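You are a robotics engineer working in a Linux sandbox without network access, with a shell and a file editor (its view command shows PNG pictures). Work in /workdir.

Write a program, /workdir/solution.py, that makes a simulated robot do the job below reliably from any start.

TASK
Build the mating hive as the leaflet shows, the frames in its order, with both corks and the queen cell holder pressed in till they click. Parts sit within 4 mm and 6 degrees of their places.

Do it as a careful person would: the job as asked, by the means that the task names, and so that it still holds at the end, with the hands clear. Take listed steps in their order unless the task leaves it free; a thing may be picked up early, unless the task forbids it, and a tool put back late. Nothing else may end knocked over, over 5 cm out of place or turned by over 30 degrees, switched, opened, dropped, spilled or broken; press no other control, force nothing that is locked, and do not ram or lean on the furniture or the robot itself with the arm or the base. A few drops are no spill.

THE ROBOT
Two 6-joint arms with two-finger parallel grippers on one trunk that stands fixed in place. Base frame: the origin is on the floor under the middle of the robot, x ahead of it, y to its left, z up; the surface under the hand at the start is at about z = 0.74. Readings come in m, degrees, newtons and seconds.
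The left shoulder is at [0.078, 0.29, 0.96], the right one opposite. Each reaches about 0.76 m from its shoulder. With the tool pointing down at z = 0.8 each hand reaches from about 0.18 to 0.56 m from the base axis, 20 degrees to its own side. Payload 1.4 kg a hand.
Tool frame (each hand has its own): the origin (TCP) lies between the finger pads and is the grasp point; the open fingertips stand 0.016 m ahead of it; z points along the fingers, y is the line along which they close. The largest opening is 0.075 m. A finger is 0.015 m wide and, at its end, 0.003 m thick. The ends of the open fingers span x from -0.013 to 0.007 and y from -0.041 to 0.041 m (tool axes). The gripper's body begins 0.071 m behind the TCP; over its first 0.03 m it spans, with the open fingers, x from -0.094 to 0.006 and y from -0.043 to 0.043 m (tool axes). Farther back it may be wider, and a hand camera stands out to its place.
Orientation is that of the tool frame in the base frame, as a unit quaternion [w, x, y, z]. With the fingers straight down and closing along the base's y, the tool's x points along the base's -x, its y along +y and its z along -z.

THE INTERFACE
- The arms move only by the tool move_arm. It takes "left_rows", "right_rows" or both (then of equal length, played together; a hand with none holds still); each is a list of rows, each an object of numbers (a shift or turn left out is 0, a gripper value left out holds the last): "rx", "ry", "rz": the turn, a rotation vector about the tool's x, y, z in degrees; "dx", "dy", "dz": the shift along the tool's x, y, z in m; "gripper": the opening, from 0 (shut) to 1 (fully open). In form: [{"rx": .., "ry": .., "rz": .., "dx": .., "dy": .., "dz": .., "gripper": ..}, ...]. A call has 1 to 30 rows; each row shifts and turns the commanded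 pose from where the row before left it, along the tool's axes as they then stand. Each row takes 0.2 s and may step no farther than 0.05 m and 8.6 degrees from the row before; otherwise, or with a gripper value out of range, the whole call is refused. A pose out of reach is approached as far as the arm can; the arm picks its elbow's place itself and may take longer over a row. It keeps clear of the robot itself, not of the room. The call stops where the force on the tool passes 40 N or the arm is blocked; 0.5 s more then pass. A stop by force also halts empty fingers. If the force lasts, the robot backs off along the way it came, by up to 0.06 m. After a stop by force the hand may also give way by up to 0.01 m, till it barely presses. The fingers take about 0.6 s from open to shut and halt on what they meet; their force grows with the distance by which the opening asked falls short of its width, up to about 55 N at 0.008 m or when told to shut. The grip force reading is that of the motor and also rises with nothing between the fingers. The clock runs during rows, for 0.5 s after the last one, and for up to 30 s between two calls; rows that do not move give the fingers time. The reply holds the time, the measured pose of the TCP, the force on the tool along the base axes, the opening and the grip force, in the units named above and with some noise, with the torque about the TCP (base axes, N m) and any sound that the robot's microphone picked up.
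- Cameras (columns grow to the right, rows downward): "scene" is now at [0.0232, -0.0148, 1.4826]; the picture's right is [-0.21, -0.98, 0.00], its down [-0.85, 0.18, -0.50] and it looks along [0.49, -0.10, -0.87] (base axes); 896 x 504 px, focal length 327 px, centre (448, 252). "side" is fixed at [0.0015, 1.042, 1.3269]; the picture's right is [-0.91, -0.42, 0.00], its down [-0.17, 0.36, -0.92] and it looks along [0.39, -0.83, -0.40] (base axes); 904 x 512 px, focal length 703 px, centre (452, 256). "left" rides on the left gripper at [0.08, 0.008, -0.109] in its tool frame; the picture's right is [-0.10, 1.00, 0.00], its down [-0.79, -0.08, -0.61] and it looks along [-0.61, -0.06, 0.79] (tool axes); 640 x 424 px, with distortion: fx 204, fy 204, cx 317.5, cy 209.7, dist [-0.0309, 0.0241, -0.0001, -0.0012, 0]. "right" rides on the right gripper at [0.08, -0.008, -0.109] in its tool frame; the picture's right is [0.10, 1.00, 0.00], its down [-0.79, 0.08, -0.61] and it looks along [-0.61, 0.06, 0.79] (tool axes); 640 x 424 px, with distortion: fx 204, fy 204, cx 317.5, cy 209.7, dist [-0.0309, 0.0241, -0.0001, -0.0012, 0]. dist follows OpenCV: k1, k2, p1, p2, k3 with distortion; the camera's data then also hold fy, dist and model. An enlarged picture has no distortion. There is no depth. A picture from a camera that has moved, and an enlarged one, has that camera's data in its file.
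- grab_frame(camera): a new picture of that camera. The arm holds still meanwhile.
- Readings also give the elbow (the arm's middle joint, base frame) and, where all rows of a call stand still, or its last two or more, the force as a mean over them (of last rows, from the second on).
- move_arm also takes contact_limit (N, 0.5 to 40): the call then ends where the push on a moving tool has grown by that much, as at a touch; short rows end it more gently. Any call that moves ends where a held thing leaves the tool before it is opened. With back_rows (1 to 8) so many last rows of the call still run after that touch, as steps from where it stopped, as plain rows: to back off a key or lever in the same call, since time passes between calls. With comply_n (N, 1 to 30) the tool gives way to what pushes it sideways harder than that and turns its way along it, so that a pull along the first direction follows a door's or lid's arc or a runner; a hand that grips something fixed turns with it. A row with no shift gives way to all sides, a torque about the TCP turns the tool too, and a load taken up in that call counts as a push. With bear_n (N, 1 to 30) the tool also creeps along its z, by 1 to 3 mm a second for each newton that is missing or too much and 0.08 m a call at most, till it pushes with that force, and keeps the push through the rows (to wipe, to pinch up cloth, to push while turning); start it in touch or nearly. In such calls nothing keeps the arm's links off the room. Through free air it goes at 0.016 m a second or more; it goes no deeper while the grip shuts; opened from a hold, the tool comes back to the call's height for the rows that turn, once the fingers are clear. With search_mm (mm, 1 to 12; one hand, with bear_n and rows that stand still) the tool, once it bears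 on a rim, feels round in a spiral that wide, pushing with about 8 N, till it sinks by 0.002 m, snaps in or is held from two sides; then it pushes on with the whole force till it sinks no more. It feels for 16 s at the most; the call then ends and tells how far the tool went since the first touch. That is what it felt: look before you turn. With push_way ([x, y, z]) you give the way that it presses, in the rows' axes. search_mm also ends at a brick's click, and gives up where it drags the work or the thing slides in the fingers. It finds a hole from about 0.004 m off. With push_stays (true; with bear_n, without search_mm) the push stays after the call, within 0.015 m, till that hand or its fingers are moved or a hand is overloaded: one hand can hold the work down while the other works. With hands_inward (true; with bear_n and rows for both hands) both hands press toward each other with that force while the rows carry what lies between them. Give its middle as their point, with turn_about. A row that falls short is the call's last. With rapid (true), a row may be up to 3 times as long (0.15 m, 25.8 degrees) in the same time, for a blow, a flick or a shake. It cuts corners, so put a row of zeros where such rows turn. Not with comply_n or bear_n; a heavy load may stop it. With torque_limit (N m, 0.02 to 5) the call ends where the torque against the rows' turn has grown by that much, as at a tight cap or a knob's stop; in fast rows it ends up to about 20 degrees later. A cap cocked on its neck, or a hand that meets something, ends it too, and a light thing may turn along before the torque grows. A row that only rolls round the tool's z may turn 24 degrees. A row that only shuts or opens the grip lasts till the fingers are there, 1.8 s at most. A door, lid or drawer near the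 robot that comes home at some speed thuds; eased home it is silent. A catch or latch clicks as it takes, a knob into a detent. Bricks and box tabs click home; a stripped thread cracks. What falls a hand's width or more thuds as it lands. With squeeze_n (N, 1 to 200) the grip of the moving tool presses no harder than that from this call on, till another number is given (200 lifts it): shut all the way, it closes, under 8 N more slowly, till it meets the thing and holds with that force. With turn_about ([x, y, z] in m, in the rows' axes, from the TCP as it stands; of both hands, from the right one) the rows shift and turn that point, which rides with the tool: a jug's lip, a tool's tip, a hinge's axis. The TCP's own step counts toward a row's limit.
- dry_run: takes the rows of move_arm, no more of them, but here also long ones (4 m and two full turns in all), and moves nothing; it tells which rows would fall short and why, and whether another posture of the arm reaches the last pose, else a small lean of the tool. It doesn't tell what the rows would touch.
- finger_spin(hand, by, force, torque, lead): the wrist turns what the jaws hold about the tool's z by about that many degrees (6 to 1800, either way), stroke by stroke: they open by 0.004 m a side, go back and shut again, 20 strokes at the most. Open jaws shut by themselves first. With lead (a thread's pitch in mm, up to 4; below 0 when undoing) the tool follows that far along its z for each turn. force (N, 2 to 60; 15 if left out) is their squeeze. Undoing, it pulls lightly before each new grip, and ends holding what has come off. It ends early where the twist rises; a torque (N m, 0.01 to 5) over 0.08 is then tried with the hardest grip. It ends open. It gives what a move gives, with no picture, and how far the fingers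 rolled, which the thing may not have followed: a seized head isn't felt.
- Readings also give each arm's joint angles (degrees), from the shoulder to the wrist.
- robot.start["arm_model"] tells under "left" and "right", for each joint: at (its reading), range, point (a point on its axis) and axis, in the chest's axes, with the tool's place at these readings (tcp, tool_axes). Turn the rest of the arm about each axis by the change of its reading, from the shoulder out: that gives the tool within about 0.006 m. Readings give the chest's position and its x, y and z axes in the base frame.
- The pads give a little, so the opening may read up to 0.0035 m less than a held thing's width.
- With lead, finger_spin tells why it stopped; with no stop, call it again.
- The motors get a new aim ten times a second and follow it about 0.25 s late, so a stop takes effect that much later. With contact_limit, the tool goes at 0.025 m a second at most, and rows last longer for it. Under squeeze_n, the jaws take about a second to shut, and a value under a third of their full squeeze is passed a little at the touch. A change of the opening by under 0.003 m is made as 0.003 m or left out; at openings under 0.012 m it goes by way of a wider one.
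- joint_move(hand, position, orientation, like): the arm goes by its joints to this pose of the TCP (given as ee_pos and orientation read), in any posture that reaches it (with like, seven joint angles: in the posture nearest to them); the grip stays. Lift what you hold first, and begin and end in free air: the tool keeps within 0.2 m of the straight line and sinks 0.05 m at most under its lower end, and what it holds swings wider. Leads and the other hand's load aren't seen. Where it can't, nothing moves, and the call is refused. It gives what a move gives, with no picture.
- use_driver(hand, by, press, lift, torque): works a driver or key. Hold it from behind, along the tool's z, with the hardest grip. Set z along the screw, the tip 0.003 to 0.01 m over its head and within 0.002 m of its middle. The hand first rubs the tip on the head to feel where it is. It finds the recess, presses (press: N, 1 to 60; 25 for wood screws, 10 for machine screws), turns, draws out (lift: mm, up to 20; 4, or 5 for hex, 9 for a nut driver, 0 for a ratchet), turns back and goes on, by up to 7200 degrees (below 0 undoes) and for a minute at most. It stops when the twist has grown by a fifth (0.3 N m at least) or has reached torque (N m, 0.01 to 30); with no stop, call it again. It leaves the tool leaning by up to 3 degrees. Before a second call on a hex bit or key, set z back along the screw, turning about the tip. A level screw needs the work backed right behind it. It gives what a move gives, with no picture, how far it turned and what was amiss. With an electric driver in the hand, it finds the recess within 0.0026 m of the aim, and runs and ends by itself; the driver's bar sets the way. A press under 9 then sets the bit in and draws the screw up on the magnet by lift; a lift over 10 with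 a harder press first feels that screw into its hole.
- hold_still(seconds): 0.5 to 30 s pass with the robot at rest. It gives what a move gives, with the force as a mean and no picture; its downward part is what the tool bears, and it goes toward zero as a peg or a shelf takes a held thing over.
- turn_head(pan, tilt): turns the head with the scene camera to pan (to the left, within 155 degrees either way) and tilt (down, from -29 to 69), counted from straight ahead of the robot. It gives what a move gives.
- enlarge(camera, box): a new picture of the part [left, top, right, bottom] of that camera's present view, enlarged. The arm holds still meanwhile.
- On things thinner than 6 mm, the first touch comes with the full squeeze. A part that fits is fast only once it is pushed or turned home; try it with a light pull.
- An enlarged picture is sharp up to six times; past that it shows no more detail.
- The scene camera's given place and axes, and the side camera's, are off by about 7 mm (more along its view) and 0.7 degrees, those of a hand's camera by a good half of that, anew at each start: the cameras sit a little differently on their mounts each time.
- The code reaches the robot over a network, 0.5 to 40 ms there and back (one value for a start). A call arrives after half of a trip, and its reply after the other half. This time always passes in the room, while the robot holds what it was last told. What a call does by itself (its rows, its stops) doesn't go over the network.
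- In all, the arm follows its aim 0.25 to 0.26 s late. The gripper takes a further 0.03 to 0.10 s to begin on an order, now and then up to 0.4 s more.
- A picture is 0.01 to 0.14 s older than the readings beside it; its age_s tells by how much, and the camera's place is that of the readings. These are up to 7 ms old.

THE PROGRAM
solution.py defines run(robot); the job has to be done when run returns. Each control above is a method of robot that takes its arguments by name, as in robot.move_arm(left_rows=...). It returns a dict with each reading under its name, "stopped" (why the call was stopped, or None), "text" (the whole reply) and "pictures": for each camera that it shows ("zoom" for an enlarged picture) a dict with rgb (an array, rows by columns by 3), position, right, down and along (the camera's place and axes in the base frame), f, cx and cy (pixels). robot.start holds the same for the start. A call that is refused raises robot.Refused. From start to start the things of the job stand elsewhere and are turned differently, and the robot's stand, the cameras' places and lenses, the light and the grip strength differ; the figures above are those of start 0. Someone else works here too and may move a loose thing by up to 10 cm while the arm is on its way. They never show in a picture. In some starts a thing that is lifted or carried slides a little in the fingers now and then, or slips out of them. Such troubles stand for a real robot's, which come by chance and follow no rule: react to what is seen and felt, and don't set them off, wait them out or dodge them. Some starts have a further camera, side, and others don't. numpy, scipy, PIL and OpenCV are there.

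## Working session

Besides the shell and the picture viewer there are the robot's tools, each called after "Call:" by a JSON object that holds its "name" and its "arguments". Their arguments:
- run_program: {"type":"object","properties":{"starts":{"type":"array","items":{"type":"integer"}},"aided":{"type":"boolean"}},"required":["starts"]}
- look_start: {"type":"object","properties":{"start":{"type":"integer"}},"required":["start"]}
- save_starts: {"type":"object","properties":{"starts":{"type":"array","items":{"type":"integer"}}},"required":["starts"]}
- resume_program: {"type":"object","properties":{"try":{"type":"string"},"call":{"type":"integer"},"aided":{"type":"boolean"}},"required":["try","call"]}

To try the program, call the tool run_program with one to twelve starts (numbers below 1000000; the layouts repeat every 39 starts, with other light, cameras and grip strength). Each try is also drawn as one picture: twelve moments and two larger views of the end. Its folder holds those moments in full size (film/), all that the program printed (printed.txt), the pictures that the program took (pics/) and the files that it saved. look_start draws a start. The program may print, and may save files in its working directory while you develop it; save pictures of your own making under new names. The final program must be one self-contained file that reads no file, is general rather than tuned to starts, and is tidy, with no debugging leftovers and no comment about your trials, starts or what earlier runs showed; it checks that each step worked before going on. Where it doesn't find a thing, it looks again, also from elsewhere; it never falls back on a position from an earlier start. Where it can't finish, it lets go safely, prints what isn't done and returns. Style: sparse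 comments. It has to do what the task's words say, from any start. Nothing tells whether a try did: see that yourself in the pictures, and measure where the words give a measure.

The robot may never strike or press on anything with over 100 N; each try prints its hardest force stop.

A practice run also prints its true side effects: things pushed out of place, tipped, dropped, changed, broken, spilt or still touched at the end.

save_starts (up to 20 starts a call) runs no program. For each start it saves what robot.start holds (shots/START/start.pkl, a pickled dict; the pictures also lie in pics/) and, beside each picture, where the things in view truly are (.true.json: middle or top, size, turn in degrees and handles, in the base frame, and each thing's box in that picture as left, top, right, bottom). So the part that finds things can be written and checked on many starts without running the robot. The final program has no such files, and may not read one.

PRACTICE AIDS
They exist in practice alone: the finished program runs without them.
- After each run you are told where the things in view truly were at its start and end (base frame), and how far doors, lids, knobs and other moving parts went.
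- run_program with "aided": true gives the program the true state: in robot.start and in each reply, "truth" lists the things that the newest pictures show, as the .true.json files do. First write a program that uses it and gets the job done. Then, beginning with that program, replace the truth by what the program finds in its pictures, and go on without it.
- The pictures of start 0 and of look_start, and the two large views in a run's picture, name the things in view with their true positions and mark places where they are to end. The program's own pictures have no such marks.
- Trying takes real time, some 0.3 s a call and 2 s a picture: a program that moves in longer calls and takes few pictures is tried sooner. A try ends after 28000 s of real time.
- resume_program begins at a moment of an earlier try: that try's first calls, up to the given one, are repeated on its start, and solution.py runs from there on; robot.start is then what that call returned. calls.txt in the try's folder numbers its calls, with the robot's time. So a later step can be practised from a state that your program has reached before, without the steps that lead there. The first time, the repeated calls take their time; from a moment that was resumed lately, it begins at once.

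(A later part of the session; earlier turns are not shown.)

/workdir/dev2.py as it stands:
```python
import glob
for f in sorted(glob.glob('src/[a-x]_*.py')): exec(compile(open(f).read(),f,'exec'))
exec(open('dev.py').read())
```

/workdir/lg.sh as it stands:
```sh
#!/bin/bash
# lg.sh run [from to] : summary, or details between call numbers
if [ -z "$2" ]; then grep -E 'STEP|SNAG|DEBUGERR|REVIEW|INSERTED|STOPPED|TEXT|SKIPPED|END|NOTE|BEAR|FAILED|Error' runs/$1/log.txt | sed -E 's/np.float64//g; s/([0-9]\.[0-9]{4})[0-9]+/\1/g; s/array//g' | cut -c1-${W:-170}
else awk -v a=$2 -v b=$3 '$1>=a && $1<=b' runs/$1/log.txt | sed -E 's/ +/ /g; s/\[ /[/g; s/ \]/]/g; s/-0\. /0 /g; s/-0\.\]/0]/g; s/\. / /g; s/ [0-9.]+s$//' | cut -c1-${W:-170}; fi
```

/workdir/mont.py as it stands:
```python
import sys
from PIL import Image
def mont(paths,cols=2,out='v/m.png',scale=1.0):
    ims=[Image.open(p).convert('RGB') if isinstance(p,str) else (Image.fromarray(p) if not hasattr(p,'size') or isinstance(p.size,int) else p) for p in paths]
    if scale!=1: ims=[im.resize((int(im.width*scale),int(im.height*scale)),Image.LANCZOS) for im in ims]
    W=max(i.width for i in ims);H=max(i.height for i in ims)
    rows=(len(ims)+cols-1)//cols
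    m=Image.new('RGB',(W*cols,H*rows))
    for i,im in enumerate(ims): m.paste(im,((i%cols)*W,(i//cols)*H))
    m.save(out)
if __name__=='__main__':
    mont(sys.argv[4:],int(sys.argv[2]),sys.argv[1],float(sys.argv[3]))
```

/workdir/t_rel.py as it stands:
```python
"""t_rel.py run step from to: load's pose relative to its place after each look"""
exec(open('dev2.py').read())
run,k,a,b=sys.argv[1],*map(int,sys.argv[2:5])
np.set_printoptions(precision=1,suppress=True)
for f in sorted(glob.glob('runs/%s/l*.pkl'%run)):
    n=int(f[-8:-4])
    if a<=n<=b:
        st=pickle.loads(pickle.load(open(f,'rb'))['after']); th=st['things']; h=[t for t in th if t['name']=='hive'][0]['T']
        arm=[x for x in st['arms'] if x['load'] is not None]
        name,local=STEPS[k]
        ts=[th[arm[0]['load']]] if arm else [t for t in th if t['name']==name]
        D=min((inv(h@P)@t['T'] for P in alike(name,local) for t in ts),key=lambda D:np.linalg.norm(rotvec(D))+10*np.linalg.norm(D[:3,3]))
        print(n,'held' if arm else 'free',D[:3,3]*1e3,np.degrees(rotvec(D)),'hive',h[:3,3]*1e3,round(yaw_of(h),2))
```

View /tmp/m.png

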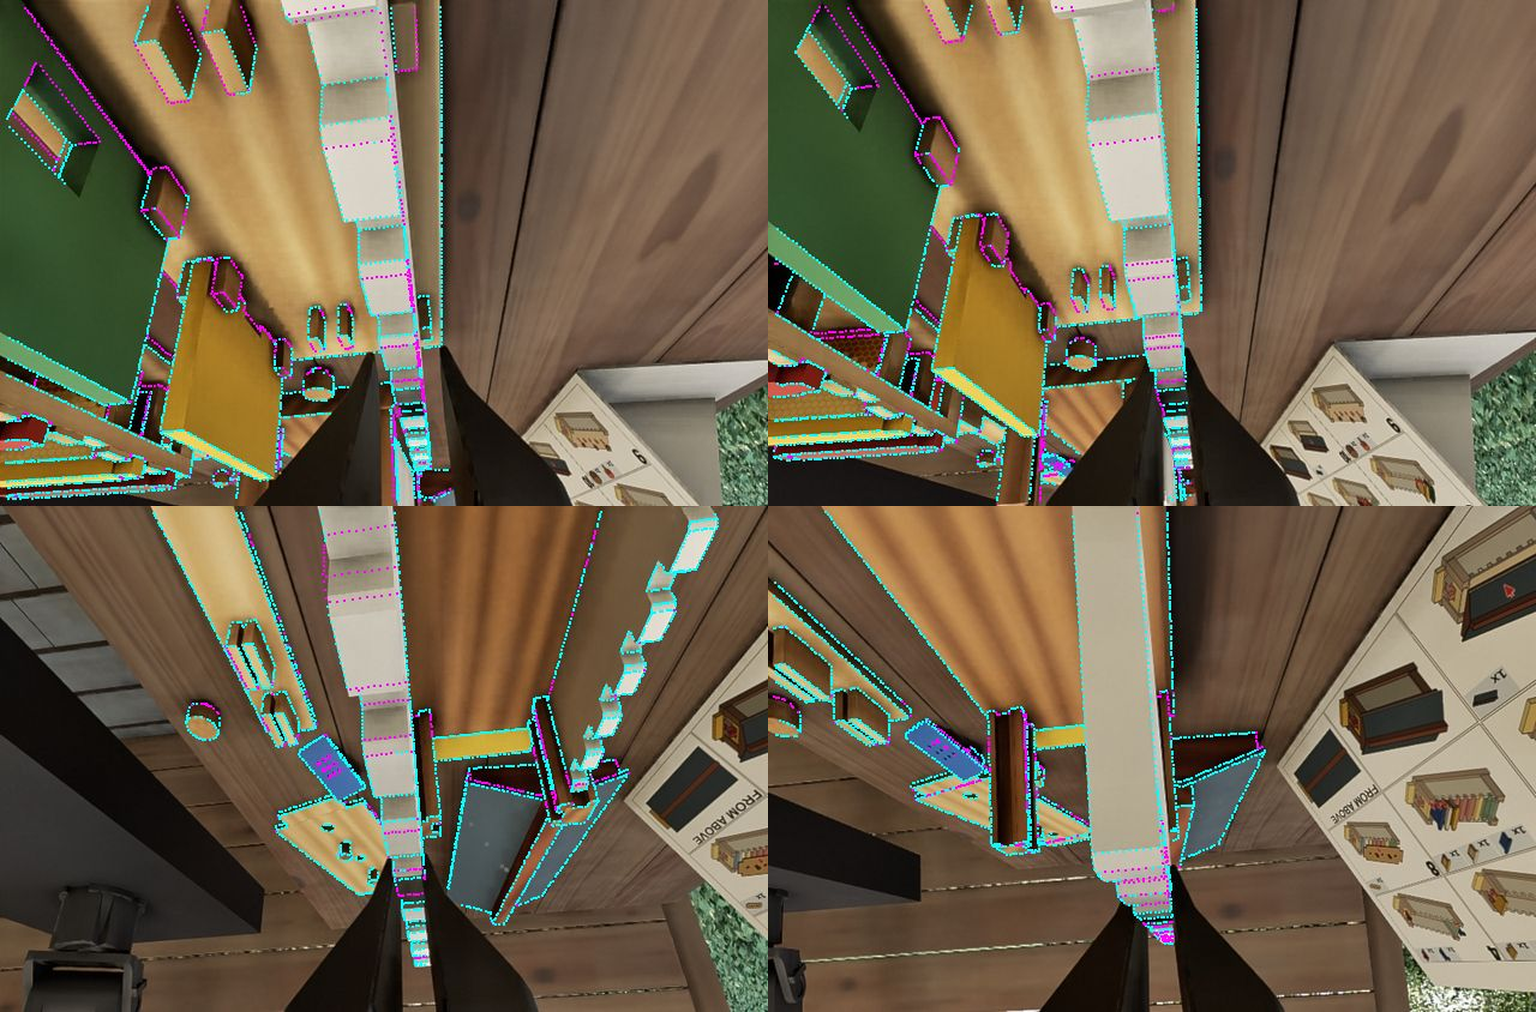

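```bash
cd /workdir && W=200 ./lg.sh 016_start7 124 152 | sed -E 's/arm\[[^]]*\]//' | grep -v -E 'grip|go '; for s in 8 14 18; do echo "== $s"; W=150 ./lg.sh 016_start$s | grep -v -E 'INSERTED|NOTE search|STEP|STOPPED' | sed -E "s/\['.*\]$//" | head -48; done
```

```text
 124 look l f345  m0.87 | hive 0.91/88 [0.9 -1.1 -0.2 0 0 0] | held 0.86/502 [0 0 0 0 0 0] T:side[0 -5 0]
 125 glide l err [-1.1 1.4 1.6 -0.3 -0.3 0.2] F [-1.8 5.4 -2.4]
 126 look l f345  m0.85 | hive 0.93/76 [0.1 -0.2 0 0 0 0.] | held 0.85/502 [0 0 0 0 0 0.] T:side[0 -5 0]
 128 look l f345  m0.85 | hive 0.92/65 [-0.1 0 0 0 0 0.] | held 0.89/490 [0 0 0 0 0 0.] T:side[1 -5 0]
 129 glide l err [-0.7 0.5 -0.1 0.4 0.4 0.] F [2.6 -5.9 0.8]
 130 glide l err [-0.6 0.5 0.9 0 0.3 0.1] F [0.4 -0.8 1.1]
 131 glide l err [-0.9 0.7 1 0 0.3 0.1] F [-0.8 1 1.1]
 132 glide l err [-1.1 0.6 4.8 0.1 0 0.] F [-1.8 -2.9 7.6]
 133 look l f359  m0.75 | hive 0.73/104 [-0.1 0.1 0 0 0 0.4] | held 0.79/417 [0.2 0 -0.2 0.2 -0.4 0] T:side[1 -5 0.]
 134 glide l err [-0.1 0 1 -0.1 -0.1 0] F [0.4 -4.5 2.3]
 136 glide l err [3 -1.9 -0.5 -0.3 -0.3 0.] F [2.4 -4.5 -0.5]
 136 before confirm [0.1 1.9 4 0.4 0.4 -0.3]
 137 look l f413  m0.80 | side wall 0.81/307 [-0.4 1.3 1.1 0.9 0.4 -0.2] T:side[1 -6 0.]
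 137 SNAG the side wall does not sit at its place ['run', 'step', 'advance', 'insert', 'confirm']
 137 RECOVER
 139 glide l err [2.3 -2.5 -0.8 -0.4 -0.1 -0.3] F [1.4 -2.8 -0.3]
 148 NOTE search [] missing []
 148 REVIEW missing [] [('entrance slide', array([409 , -89.9, 755.3]))]
 148 PLAN side wall right place 0.2 [-1 0 79.1] y z [-0.3 0 -1.] S [433.4 -145.8 763.5]
 152 look r f363  m0.88 | side wall 0.93/347 [-0.1 -0.2 0.2 -0.1 0 -0.1] T:side[1 -6 0.]
== 8
  33 NOTE prepare
  33 NOTE scan 
  33 NOTE fetch vent slide  [ 567.3 -161.2  744.7]
  52 NOTE scan  
  58 NOTE fetch entrance slide  [ 212.  -116.3  744.9]
  69 TEXT right hand out of reach, approached as far as the arm can: row 5 (row 5: the arm would meet the robot's body; short by 0.007 m and 0.0 degre
  74 SNAG the fingers do not get round the entrance slide 
  87 REVIEW missing [] []
  87 NOTE prepare
  87 NOTE scan 
  87 NOTE fetch entrance slide  [ 210.6 -115.4  743.7]
  94 TEXT right hand out of reach, approached as far as the arm can: row 5 (row 5: the arm would meet the robot's body; short by 0.006 m and 1.0 degre
  99 SNAG the fingers do not get round the entrance slide 
 112 REVIEW missing [] []
 112 NOTE prepare
 112 NOTE scan 
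 112 NOTE fetch entrance slide  [ 210.4 -115.1  743.9]
 132 NOTE scan  
 139 NOTE fetch holder  [ 219.  -203.   751.3]
 158 NOTE scan  
 244 NOTE set_down left 
 298 NOTE set_down left 
 357 NOTE hand_over right 
 402 NOTE hand_over left 
 462 SNAG stopped in row 9 (right hand): the force on the tool passed its limit at 45 N (the readings are from after the stop); the commanded pose is 
 466 SNAG the feeder has slid in the fingers 
 468 SNAG out of reach of the right arm 
 469 SNAG the feeder has slid in the fingers 
 470 NOTE set_down right 
 598 NOTE set_down left 
 647 NOTE set_down left 
 698 NOTE set_down left 
 749 NOTE set_down left 
 819 SNAG stopped in row 11 (right hand): the force on the tool passed its limit at 40 N (the readings are from after the stop); the commanded pose is
 831 REVIEW missing [] []
 835 SNAG stopped in row 20 (right hand): the force on the tool passed its limit at 40 N (the readings are from after the stop); the commanded pose is
 847 REVIEW missing [] []
 853 SNAG stopped in row 6 (right hand): the force on the tool passed its limit at 40 N (the readings are from after the stop); the commanded pose is 
 855 SNAG stopped in row 5 (right hand): the force on the tool passed its limit at 40 N (the readings are from after the stop); the commanded pose is 
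 867 REVIEW missing [] []
 903 NOTE press cork  [434.1 -53.5 869.1]
 911 BEAR {'bear_n': 30, 'push_way': [-0.0048, -0.0106, 0.9999]} ["right joints allow a turn about the tool's z of: [10.0, -220.0]", 'heard: snap', 's
 936 FAILED ~~~~~^^^^^^^^^^^^^^^^^^^^^^^^^^^^^^^^^^^^^^^^^^^^^^^^^^^^^^^^^^^^^^^^^^^^^^^^^^^^^^
    if time.time() - T00 > CAP: raise TimeoutError
TimeoutError
 936 END real 4501s [('roof', ([ 508.9, -488.6,  775.7])), ('hive', ([ 430.5, -151.8,  803.9]))]
== 14
  33 NOTE prepare
  33 NOTE scan 
  33 NOTE fetch entrance slide  [ 375.3 -344.2  745.8]
  57 NOTE scan  
 134 NOTE set_down left 
 185 NOTE set_down left 
 232 NOTE hand_over right 
 278 NOTE hand_over right 
 297 NOTE hand_over left 
 343 NOTE set_down left 
 376 SNAG the feeder is caught on its way in 
 380 SNAG the feeder has slid in the fingers 
 381 NOTE set_down right 
 390 NOTE scan  
 427 SNAG the feeder is not to be seen 
 439 REVIEW missing 
 439 NOTE scan  
 476 SNAG the feeder is not to be seen 
 488 REVIEW missing 
 488 NOTE scan  
 519 SNAG the feeder is not to be seen 
 531 REVIEW missing 
 531 NOTE scan  
 553 NOTE shove feeder   [ 487.6 -443.8  750.9]
 553 NOTE slide push 16.2037 right [-82.2 -44.4   0.    0.    0.   -6.1]
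 556 SNAG the feeder is not where it was 
 567 REVIEW missing 
 567 NOTE scan  
 585 SNAG the feeder is not where it was 
 596 REVIEW missing 
 596 NOTE scan  
 635 SNAG the feeder is not to be seen 
 635 SNAG the feeder is not to be seen 
 635 SKIPPED feeder the feeder is not to be seen
 663 SNAG the honey frame does not sit at its place 
 674 REVIEW missing 
 699 SNAG the honey frame does not sit at its place 
 710 REVIEW missing 
 758 SNAG the dark frame does not sit at its place 
 769 REVIEW missing 
 817 FAILED ^^^^^^^^^^^^^^^^^^^^^^^^^^^^^^^^^^^^^^^^^^^^^^^^^^^^^^^^^
    if time.time() - T00 > CAP: raise TimeoutError
TimeoutError
 817 END real 4504s [('roof', ([ 594.4, -582.4,  775.7])), ('hive', ([ 475.1, -219.2,  804.6]))]
== 18
  33 NOTE prepare
  33 NOTE scan 
  49 NOTE fetch entrance slide  [ 236.  -282.8  744.6]
  73 NOTE scan  
  76 NOTE fetch cork  [573.3 -91.  750.6]
  97 NOTE scan  
 103 NOTE shove holder   [ 182.1 -134.9  750. ]
 103 NOTE slide None inf None False
 118 NOTE set_down left 
 145 SNAG stopped in row 6 (right hand): the held thing left the tool; the commanded pose is now the measured one ['step', 'advance', 'pick', 'glide',
 156 REVIEW missing [] [('side wall', ([483.8,  56.4, 750.3])), ('crown board', ([ 312.4, -481.5,  754.3])), ('roof', ([ 502.4, -510. ,  776.6]))]
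 171 NOTE hand_over left 
 248 SNAG the side wall does not go in 
 271 SNAG the side wall has slid in the fingers 
 273 NOTE set_down left 
 324 SNAG the side wall has slid in the fingers 
 380 NOTE set_down left 
 426 SNAG the entrance wall does not go in 
 448 SNAG the entrance wall does not go in 
 481 NOTE hand_over right 
 530 NOTE hand_over right 
 548 NOTE hand_over left 
 704 NOTE set_down left 
 757 NOTE set_down left 
 816 NOTE set_down left 
 833 FAILED ck(arm, part, plan.hold)
    if time.time() - T00 > CAP: raise TimeoutError
TimeoutError
 833 END real 4503s [('hive', ([ 443. , -156.5,  804.2])), ('roof', ([ 503.2, -509.1,  775.9]))]
```

```bash
cd /workdir && W=200 ./lg.sh 016_start14 360 390 | sed -E 's/arm\[[^]]*\]//' | grep -v -E 'grip'; python3 t_rel.py 016_start14 6 372 381;  W=200 ./lg.sh 016_start8 456 466 | sed -E 's/arm\[[^]]*\]//' ; python3 t_rel.py 016_start8 6 456 470; python3 t_rel.py 016_start7 1 124 176 | tail -12
```

```text
 360 go r [44 57 47 59 76 -46.] qerr [0.1 0.4 -0.4 -0.1 0.1 0.2] sag [-0.1 0.4 -0.8 0.3 -0.1 0]
 361 look r f498  m0.73 | feeder 0.67/236 [0.6 -0.2 0.1 0 -0.2 -0.2] T:feed[-12 -12 0.]
 362 glide r err [0 -0.4 2.3 0.3 0.3 0.5] F [-2.9 -3.8 0.4]
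 363 look r f451  m0.71 | feeder 0.64/217 [0.1 0 0.2 -0.1 -0.2 -0.2] T:feed[-12 -12 1.]
 364 glide r err [-1.2 -1.8 -1.8 0 0.7 0.5] F [5 5.6 -1.]
 365 look r f514  m0.68 | feeder 0.66/217 [0.2 -0.3 0.3 -0.1 -0.2 0.] T:feed[-12 -12 1.]
 366 glide r err [-0.8 -0.3 -1.5 0.3 0.5 0.3] F [-0.8 -0.7 -0.5]
 367 look r f446  m0.70 | feeder 0.65/219 [-0.2 -0.3 0.2 -0.1 0 0.] T:feed[-12 -13 1.]
 369 glide r err [1.1 2.5 2.5 0.4 -0.3 0.1] F [-2.6 -2.3 -0.9]
 370 look r f444  m0.77 | held 0.70/289 [-0.7 0.2 1.1 -0.4 -0.2 0.2] T:feed[-10 -13 3.]
 372 go r [28 40 54 66 96 30.] qerr [-0.1 -0.1 0.5 -0.2 -0.1 0.] sag [0 0.5 -1.3 0.6 0 -0.1]
 373 look r f356  m0.72 | hive 0.61/82 [0.2 -0.4 0 0 0 -0.2] | held 0.69/292 [-0.1 -0.2 0.2 0.1 0 0.1] T:feed[-11 -15 2.]
 374 glide r err [-1.9 1.5 5.2 0.8 0.2 0.3] F [4.2 2.2 9.7]
 375 glide r err [16.4 3.9 25.8 1.3 -4.7 0] F [-5.1 -4.7 29.9]
 376 look r f334  m0.57 | hive 0.30/99 [0.4 0.5 0 0 0 0] | held 0.23/282 [-1.2 -0.1 -0.5 0.3 -0.7 -0.7] T:feed[9 -15 -12.] BAD vent wall 0.30/88 vent slide 0.15/40
 376 SNAG the feeder is caught on its way in ['<module>', 'run', 'step', 'advance', 'insert']
 376 RECOVER
 377 glide r err [1 0.4 -0.8 0.1 0.1 0.1] F [-6.3 -4 -2.9]
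 378 look r f439  m0.59 | hive 0.01/25 [-0.3 0.1 0.1 0 0 0.1] | held 0.22/265 [0.3 -0.2 3.5 -0.2 -2.7 0.1] T:feed[6 -15 -10.] BAD vent wall 0.07/119
 378 PLAN feeder right place 1.2 [-1 0 70.1] y z [-0.3 0 -1.] S [477.9 -106.4 776.1]
 379 go r [28 36 62 60 99 30.] qerr [0 0.1 -0.4 0.1 -0.1 -0.4] sag [0 0.4 -0.9 0.5 0.1 0.3]
 380 look r f334  m0.65 | hive 0.40/82 [0.3 0 0 0 0 -0.3] | held 0.30/283 [-1.1 0.4 2.7 0.7 -1.7 0.1] T:feed[3 -16 -7.] BAD vent wall 0.05/52
 380 SNAG the feeder has slid in the fingers ['step', 'advance', 'insert', 'see', 'see_load']
 380 RECOVER
 381 look r f416  m0.67 | hive 0.48/50 [-0.2 -1 0.2 0 0 0.3] | held 0.30/266 [-0.9 0 1 0.1 -0.2 0] T:feed[2 -15 -6.] BAD vent wall 0.26/61
 381 PLAN feeder right set down 4.6 [-6.4 0 63.] y z [-0.4 0 -0.9] S [436.9 -470.5 740.]
 381 NOTE set_down right 
 383 go r [-25 32 93 46 70 -81.] qerr [-0.3 0.4 -1.1 0.8 0 -0.3] sag [0.3 0 0.2 -0.4 0.1 0.6]
 384 look r f379  m0.69 | held 0.27/286 [-1.6 -0.1 1 0 3.2 -0.1] T:feed[-8 -2 -6.]
 385 glide r err [0.4 1.2 1.6 0.4 -0.2 -0.1] F [-0.5 0 4.]
 386 glide r err [-0.2 1.4 8.9 0.2 -0.2 -0.5] F [-0.7 -0.5 21.9]
 387 glide r err [0.2 -0.5 1.9 -0.2 -0.1 0] F [3.4 -1 9.3]
 389 glide r err [-0.5 1.2 -2.9 0.1 0.3 -0.4] F [-0.3 -0.1 -1.7]
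 390 look r f463  m0.65 | feeder 0.17/294 [2.8 1.1 1.1 2.6 -4.2 3.2] T:feed[-29 -44 -9.]
 390 NOTE scan ['feeder']
373 held [  2.8  -5.5 104.2] [-0.7 -0.5  0.5] hive [ 476.9 -205.   740. ] -90.64
376 held [-26.5  -6.8  55.2] [-2.5  5.6 -0.7] hive [ 477.3 -204.5  740.1] -90.69
378 held [-20.4  -7.   85.6] [-2.2  1.2 -0.5] hive [ 476.9 -204.4  740.2] -90.59
380 held [  4.6  -1.1 108.8] [-0.6 -1.6  1.1] hive [ 477.2 -204.4  740.2] -90.88
381 held [  5.3  -2.4 109.3] [-0.7 -1.8  0.8] hive [ 477.  -205.4  740.4] -90.6
 456 glide r err [0.2 0.8 -0.8 0.1 0.3 -0.1] F [-0.7 -2.1 -2.3]
 457 look r f442  m0.85 | held 0.73/281 [-0.4 -0.1 2.1 -1.1 1.6 0.4] T:feed[-1 3 2.]
 459 go r [35 38 57 70 98 31.] qerr [0 4.6 -5.3 1.7 -0.6 0.3] sag [3 -0.4 4.9 -4.1 1.8 1.9]
 460 look r f337  m0.76 | hive 0.43/91 [0.1 0.8 0.1 0 0 0.2] | held 0.75/299 [-0.5 0 -1.6 0.3 -1.7 0.] T:feed[-1 5 0] BAD vent wall 0.20/50
 461 glide r err [2.3 5.4 4.1 2.2 -1.3 0.1] F [3.5 3.4 5.7]
 462 STOPPED stopped in row 9 (right hand): the force on the tool passed its limit at 45 N (the readings are from after the stop); the commanded pose is now the measured one
 462 SNAG stopped in row 9 (right hand): the force on the tool passed its limit at 45 N (the readings are from after the stop); the commanded pose is now the measured one ['step', 'advance', 'insert',
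 462 RECOVER
 463 glide r err [-9.3 8.8 -26.5 -2.8 -0.9 0.4] F [-0.1 -3.5 -1.2]
 464 look r f439  m0.70 | hive 0.19/39 [0 0 0 0 0 0.] | held 0.26/307 [-2.4 0.3 -3.8 0.9 6.8 -0.2] T:feed[-16 3 -9.]
 464 PLAN feeder right place 1.2 [1 0 70.1] y z [0.3 0 -1.] S [433.9 -38.2 776.1]
 465 go r [35 46 44 80 96 31.] qerr [3 0.3 5.6 -4.3 2.8 1.8] sag [0 -0.7 -0.8 0.2 -1 0.1]
 466 look r f422  m0.69 | hive 0.32/63 [0.1 0 0.1 0 0 0.] | held 0.27/311 [0.4 -0.1 -2.7 0.2 0.4 0.1] T:feed[-16 3 -11.]
 466 SNAG the feeder has slid in the fingers ['step', 'advance', 'insert', 'see', 'see_load']
 466 RECOVER
457 held [-192.5   32.5   -4.8] [-0.9 -1.2  2.7] hive [ 432.6 -137.1  740.2] -90.9
460 held [ 4.8 10.4 94.6] [ 0.9  2.6 -0.2] hive [ 432.7 -136.3  740.3] -90.7
464 held [-22.   10.8  70.6] [ 1.3 -5.9  1.2] hive [ 432.7 -136.3  740.3] -90.7
466 held [-9.8 10.4 67.2] [-2.5 -0.7  1.1] hive [ 432.8 -136.2  740.4] -90.69
468 held [ 0.5 11.8 98.4] [-2.3 -7.2  1.3] hive [ 432.9 -136.3  740.4] -90.65
469 held [  8.8  12.1 101.1] [ -2.3 -14.    1.4] hive [ 432.9 -136.3  740.4] -90.63
470 held [ 12.1  12.4 103.4] [ -2.2 -17.3   1.5] hive [ 433.  -136.3  740.4] -90.63
128 held [-1.9 -0.3 94.1] [-0.4  0.6  0. ] hive [ 490.8 -145.7  739.5] -90.27
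133 held [-2.2  0.   3. ] [-0.5  0.5 -0.3] hive [ 490.7 -145.7  739.5] -89.88
137 free [-2.1 -0.1  2.7] [-0.5  1.1 -0.3] hive [ 490.4 -145.7  739.5] -89.9
152 free [-1.3 -0.4  2.8] [-0.5  1.  -0.1] hive [ 490.6 -145.4  739.6] -90.25
154 free [-0.6 -0.   3.1] [-0.4  0.7 -0.1] hive [ 490.5 -145.3  739.6] -90.27
156 free [-0.9 -0.1  2.8] [-0.4  0.8 -0. ] hive [ 490.4 -145.4  739.7] -90.33
158 free [-1.1 -0.2  2.7] [-0.5  0.9 -0. ] hive [ 490.6 -145.5  739.7] -90.36
161 held [ -0.6  -1.4 111. ] [-0.9  0.8  0. ] hive [ 490.5 -145.4  739.7] -90.29
163 held [  1.4   0.6 128.1] [ 0.  -0.  -0.2] hive [ 490.5 -145.5  739.8] -90.32
165 held [  0.4   0.9 108.8] [ 0.2 -0.1  0.2] hive [ 490.5 -145.4  739.8] -90.27
167 held [ 1.8 -0.6 96.6] [-0.2 -0.1 -0.1] hive [ 490.5 -145.3  739.8] -90.27
176 free [0.4 0.1 2.6] [-0.2  0.8 -0. ] hive [ 490.4 -145.5  739.9] -90.35
```

```bash
cd /workdir && W=200 ./lg.sh 016_start18 226 240 | grep look | sed -E 's/arm\[[^]]*\]//' ; python3 t_rel.py 016_start18 1 228 272 | cut -c1-50 | paste - - ; W=200 ./lg.sh 016_start18 404 420 | grep look | sed -E 's/arm\[[^]]*\]//' ; python3 t_rel.py 016_start18 3 406 460 | cut -c1-50 | paste - -; grep -m2 'look.*side wall.*T:' <(tac runs/016_start18/log.txt) | cut -c1-200;  python3 mont.py /tmp/m.png 3 0.85 runs/016_start18/o0{230,408,412}.jpg runs/016_start7/o0{133,137,152}.jpg
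```

```text
 228 look l f322  m0.84 | hive 0.78/165 [-1.5 2.1 0.2 0 0 -0.2] | held 0.82/454 [0 -0.1 -0.2 -0.2 0.1 0.1] T:side[3 4 1.]
 230 look l f322  m0.84 | hive 0.76/158 [-0.1 0.1 0.1 0 0 0.] | held 0.81/453 [0 0 0 0 0.1 0.] T:side[4 3 1.]
 232 look l f322  m0.84 | hive 0.81/153 [0.1 -0.1 0 0 0 0.] | held 0.73/454 [0.1 0 0.3 0.2 -0.2 -0.1] T:side[3 3 0.]
 234 look l f320  m0.84 | hive 0.78/159 [-0.1 0.1 0 0 0 0] | held 0.79/454 [0 0 -0.3 -0.2 0.4 0.1] T:side[3 3 0.]
 236 look l f320  m0.83 | hive 0.76/153 [0 -0.4 0 0 0 0] | held 0.80/453 [0.3 0 -0.1 0.1 -0.1 0] T:side[3 3 0.]
 238 look l f320  m0.84 | hive 0.76/159 [0 0.2 0 0 0 0] | held 0.80/454 [-0.1 0 -0.2 -0.1 0.3 0.] T:side[3 3 1.]
 240 look l f320  m0.84 | hive 0.80/156 [0 -0.1 0 0 0 0] | held 0.81/453 [0.1 0 0.1 0 -0.4 0] T:side[4 3 0]
228 held [  0.2  -4.3 115.9] [-0.2  0.9  0.2] hive	230 held [  0.2  -0.8 103.6] [-0.2  0.5 -0.3] hive
232 held [  2.    2.  101.5] [ 0.2 -0.4  0.1] hive	234 held [  1.2  -0.8 108.4] [-0.6 -0.3  0.1] hive
236 held [ -0.9   2.2 101.2] [ 0.6 -0.6 -0. ] hive	238 held [  0.3  -2.  107.7] [-0.  -0.3 -0.1] hive
240 held [  1.    1.6 109.9] [ 0.4 -0.2 -0.1] hive	243 held [  6.3   2.1 100.1] [ 0.2 -1.5 -0.2] hive
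245 held [  0.9   0.3 108.7] [-0.1  0.2 -0.1] hive	248 held [ 5.  -1.  99.9] [ 0.3 -1.5 -0.1] hive [ 
250 held [  4.5  -1.4 119.4] [ 0.3 -1.4 -0. ] hive	252 held [ -3.   -1.6 116.6] [-0.4  0.3  0. ] hive
254 held [  2.2   0.9 111.5] [ 0.3 -0.2  0.2] hive	256 held [ -0.4   2.1 108.1] [ 0.5 -0.1  0.1] hive
258 held [  1.1  -0.5 108.9] [-0.   0.1 -0.2] hive	260 held [ 5.2 -0.5 99.8] [-0.3 -1.6 -0.3] hive [ 
262 held [ -2.2  -0.3 105.1] [-0.1  0.4 -0.1] hive	264 held [  2.   -0.2 110.4] [ 0.1 -0.4  0. ] hive
266 held [ -1.9  -0.7 105.5] [-0.1  0.4  0. ] hive	268 held [ -0.3   1.5 101.3] [-0.  -0.2 -0.1] hive
271 held [ 4.7  0.7 79.8] [  0.  -10.3   0.2] hive	
 406 look r f410  m0.71 | hive 0.78/179 [-0.3 0.8 -0.2 0 0 -0.3] | held 0.72/409 [-0.1 0.1 0.3 0 0 0.] T:entr[2 -2 0.]
 408 look r f423  m0.70 | hive 0.65/171 [0.1 0.1 0 0 0 0.] | held 0.73/429 [0 0 -0.1 0 0 0] T:entr[3 -2 0.]
 410 look r f419  m0.71 | hive 0.69/183 [0.2 0 0 0 0 -0.1] | held 0.73/430 [0 0 0.1 0.1 -0.8 0.] T:entr[3 -2 0.]
 412 look r f421  m0.72 | hive 0.77/184 [-0.2 0.2 0.1 0 0 0.] | held 0.74/433 [0 0 -0.1 0 0 0.] T:entr[2 -2 0.]
 414 look r f411  m0.70 | hive 0.63/163 [0.2 -0.1 0 0 0 0] | held 0.75/420 [-0.1 0 0.1 0 0 0] T:entr[2 -1 1.]
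 416 look r f411  m0.70 | hive 0.65/168 [-0.3 0.2 0 0 0 0.1] | held 0.76/420 [0 0 -0.1 0 0 0.] T:entr[3 -1 1.]
 418 look r f421  m0.70 | hive 0.67/168 [0.3 -0.3 0.1 0 0 -0.1] | held 0.75/434 [0 0 -0.1 0 0 0.] T:entr[3 -2 1.]
406 held [  2.4   0.3 130.6] [ 0.5 -0.4  0.1] hive	408 held [ -0.3  -0.1 110.1] [ 0.2 -0.3  0.2] hive
410 held [  1.3   2.1 104.5] [0.2 0.  0.3] hive [ 	412 held [ -1.2   1.5 106.3] [-0.2  0.4  0. ] hive
414 held [  2.9  -1.8 103.7] [-0.2 -0.9 -0.3] hive	416 held [  2.4  -0.6 106.9] [ 0.1 -0.  -0.4] hive
418 held [ -0.7   0.1 107.8] [0.1 0.1 0.1] hive [ 	421 held [  3.2   0.  103.6] [-0.2 -1.2  0.1] hive
423 held [ -0.   -0.5 107.3] [-0.1 -0.   0.2] hive	426 held [  6.3  -0.2 103.3] [-0.3 -1.5  0.6] hive
428 held [  4.3  -0.3 111.2] [-0.3 -1.1  0.4] hive	430 held [ -0.3  -0.5 128.4] [-0.3  0.4 -0.3] hive
432 held [ -1.5   0.7 106.7] [0.1 0.1 0.1] hive [ 	434 held [  2.2  -1.4 103.9] [-0.3 -0.6  0.2] hive
436 held [  0.5   0.5 108.3] [ 0.  -0.   0.1] hive	438 held [  2.5  -0.1 103.5] [-0.2 -1.   0.2] hive
440 held [ -0.1  -0.6 106.9] [-0.1  0.2 -0.2] hive	443 held [  3.7  -1.1 103.3] [-0.2 -1.2 -0.4] hive
445 held [  0.3  -0.9 107.5] [-0.  -0.2 -0. ] hive	448 held [  6.4  -1.3 103.4] [-0.4 -1.4  0.3] hive
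450 held [  6.5  -1.2 111.5] [-0.3 -1.3  0.4] hive	452 held [  1.3   0.8 128.1] [-0.   0.1 -0. ] hive
454 held [ -1.6  -0.4 108.4] [-0.2  0.3 -0. ] hive	456 held [  2.5  -0.9 103.7] [ 0.  -0.8 -0.1] hive
458 held [  1.   -1.4 106.8] [-0.  -0.2 -0. ] hive	460 held [-0.4 -0.4 98.2] [-0.1 -0.1 -0.1] hive [ 
 340 look r f335 arm[-1.   0.6 -0.  -0.1  0.1 -0. ] m0.87 | side wall 0.83/346 [-0.3 -0.8  0.9  0.   0.4  0.1] T:side[ 4. -2.  0.] 0.4s
 296 look r f315 arm[ 0. -0. -0. -0. -0. -0.] m0.86 | side wall 0.85/408 [ 0.   0.1 -0.   0.1 -0.  -0. ] T:side[5. 0. 0.] 0.8s
```

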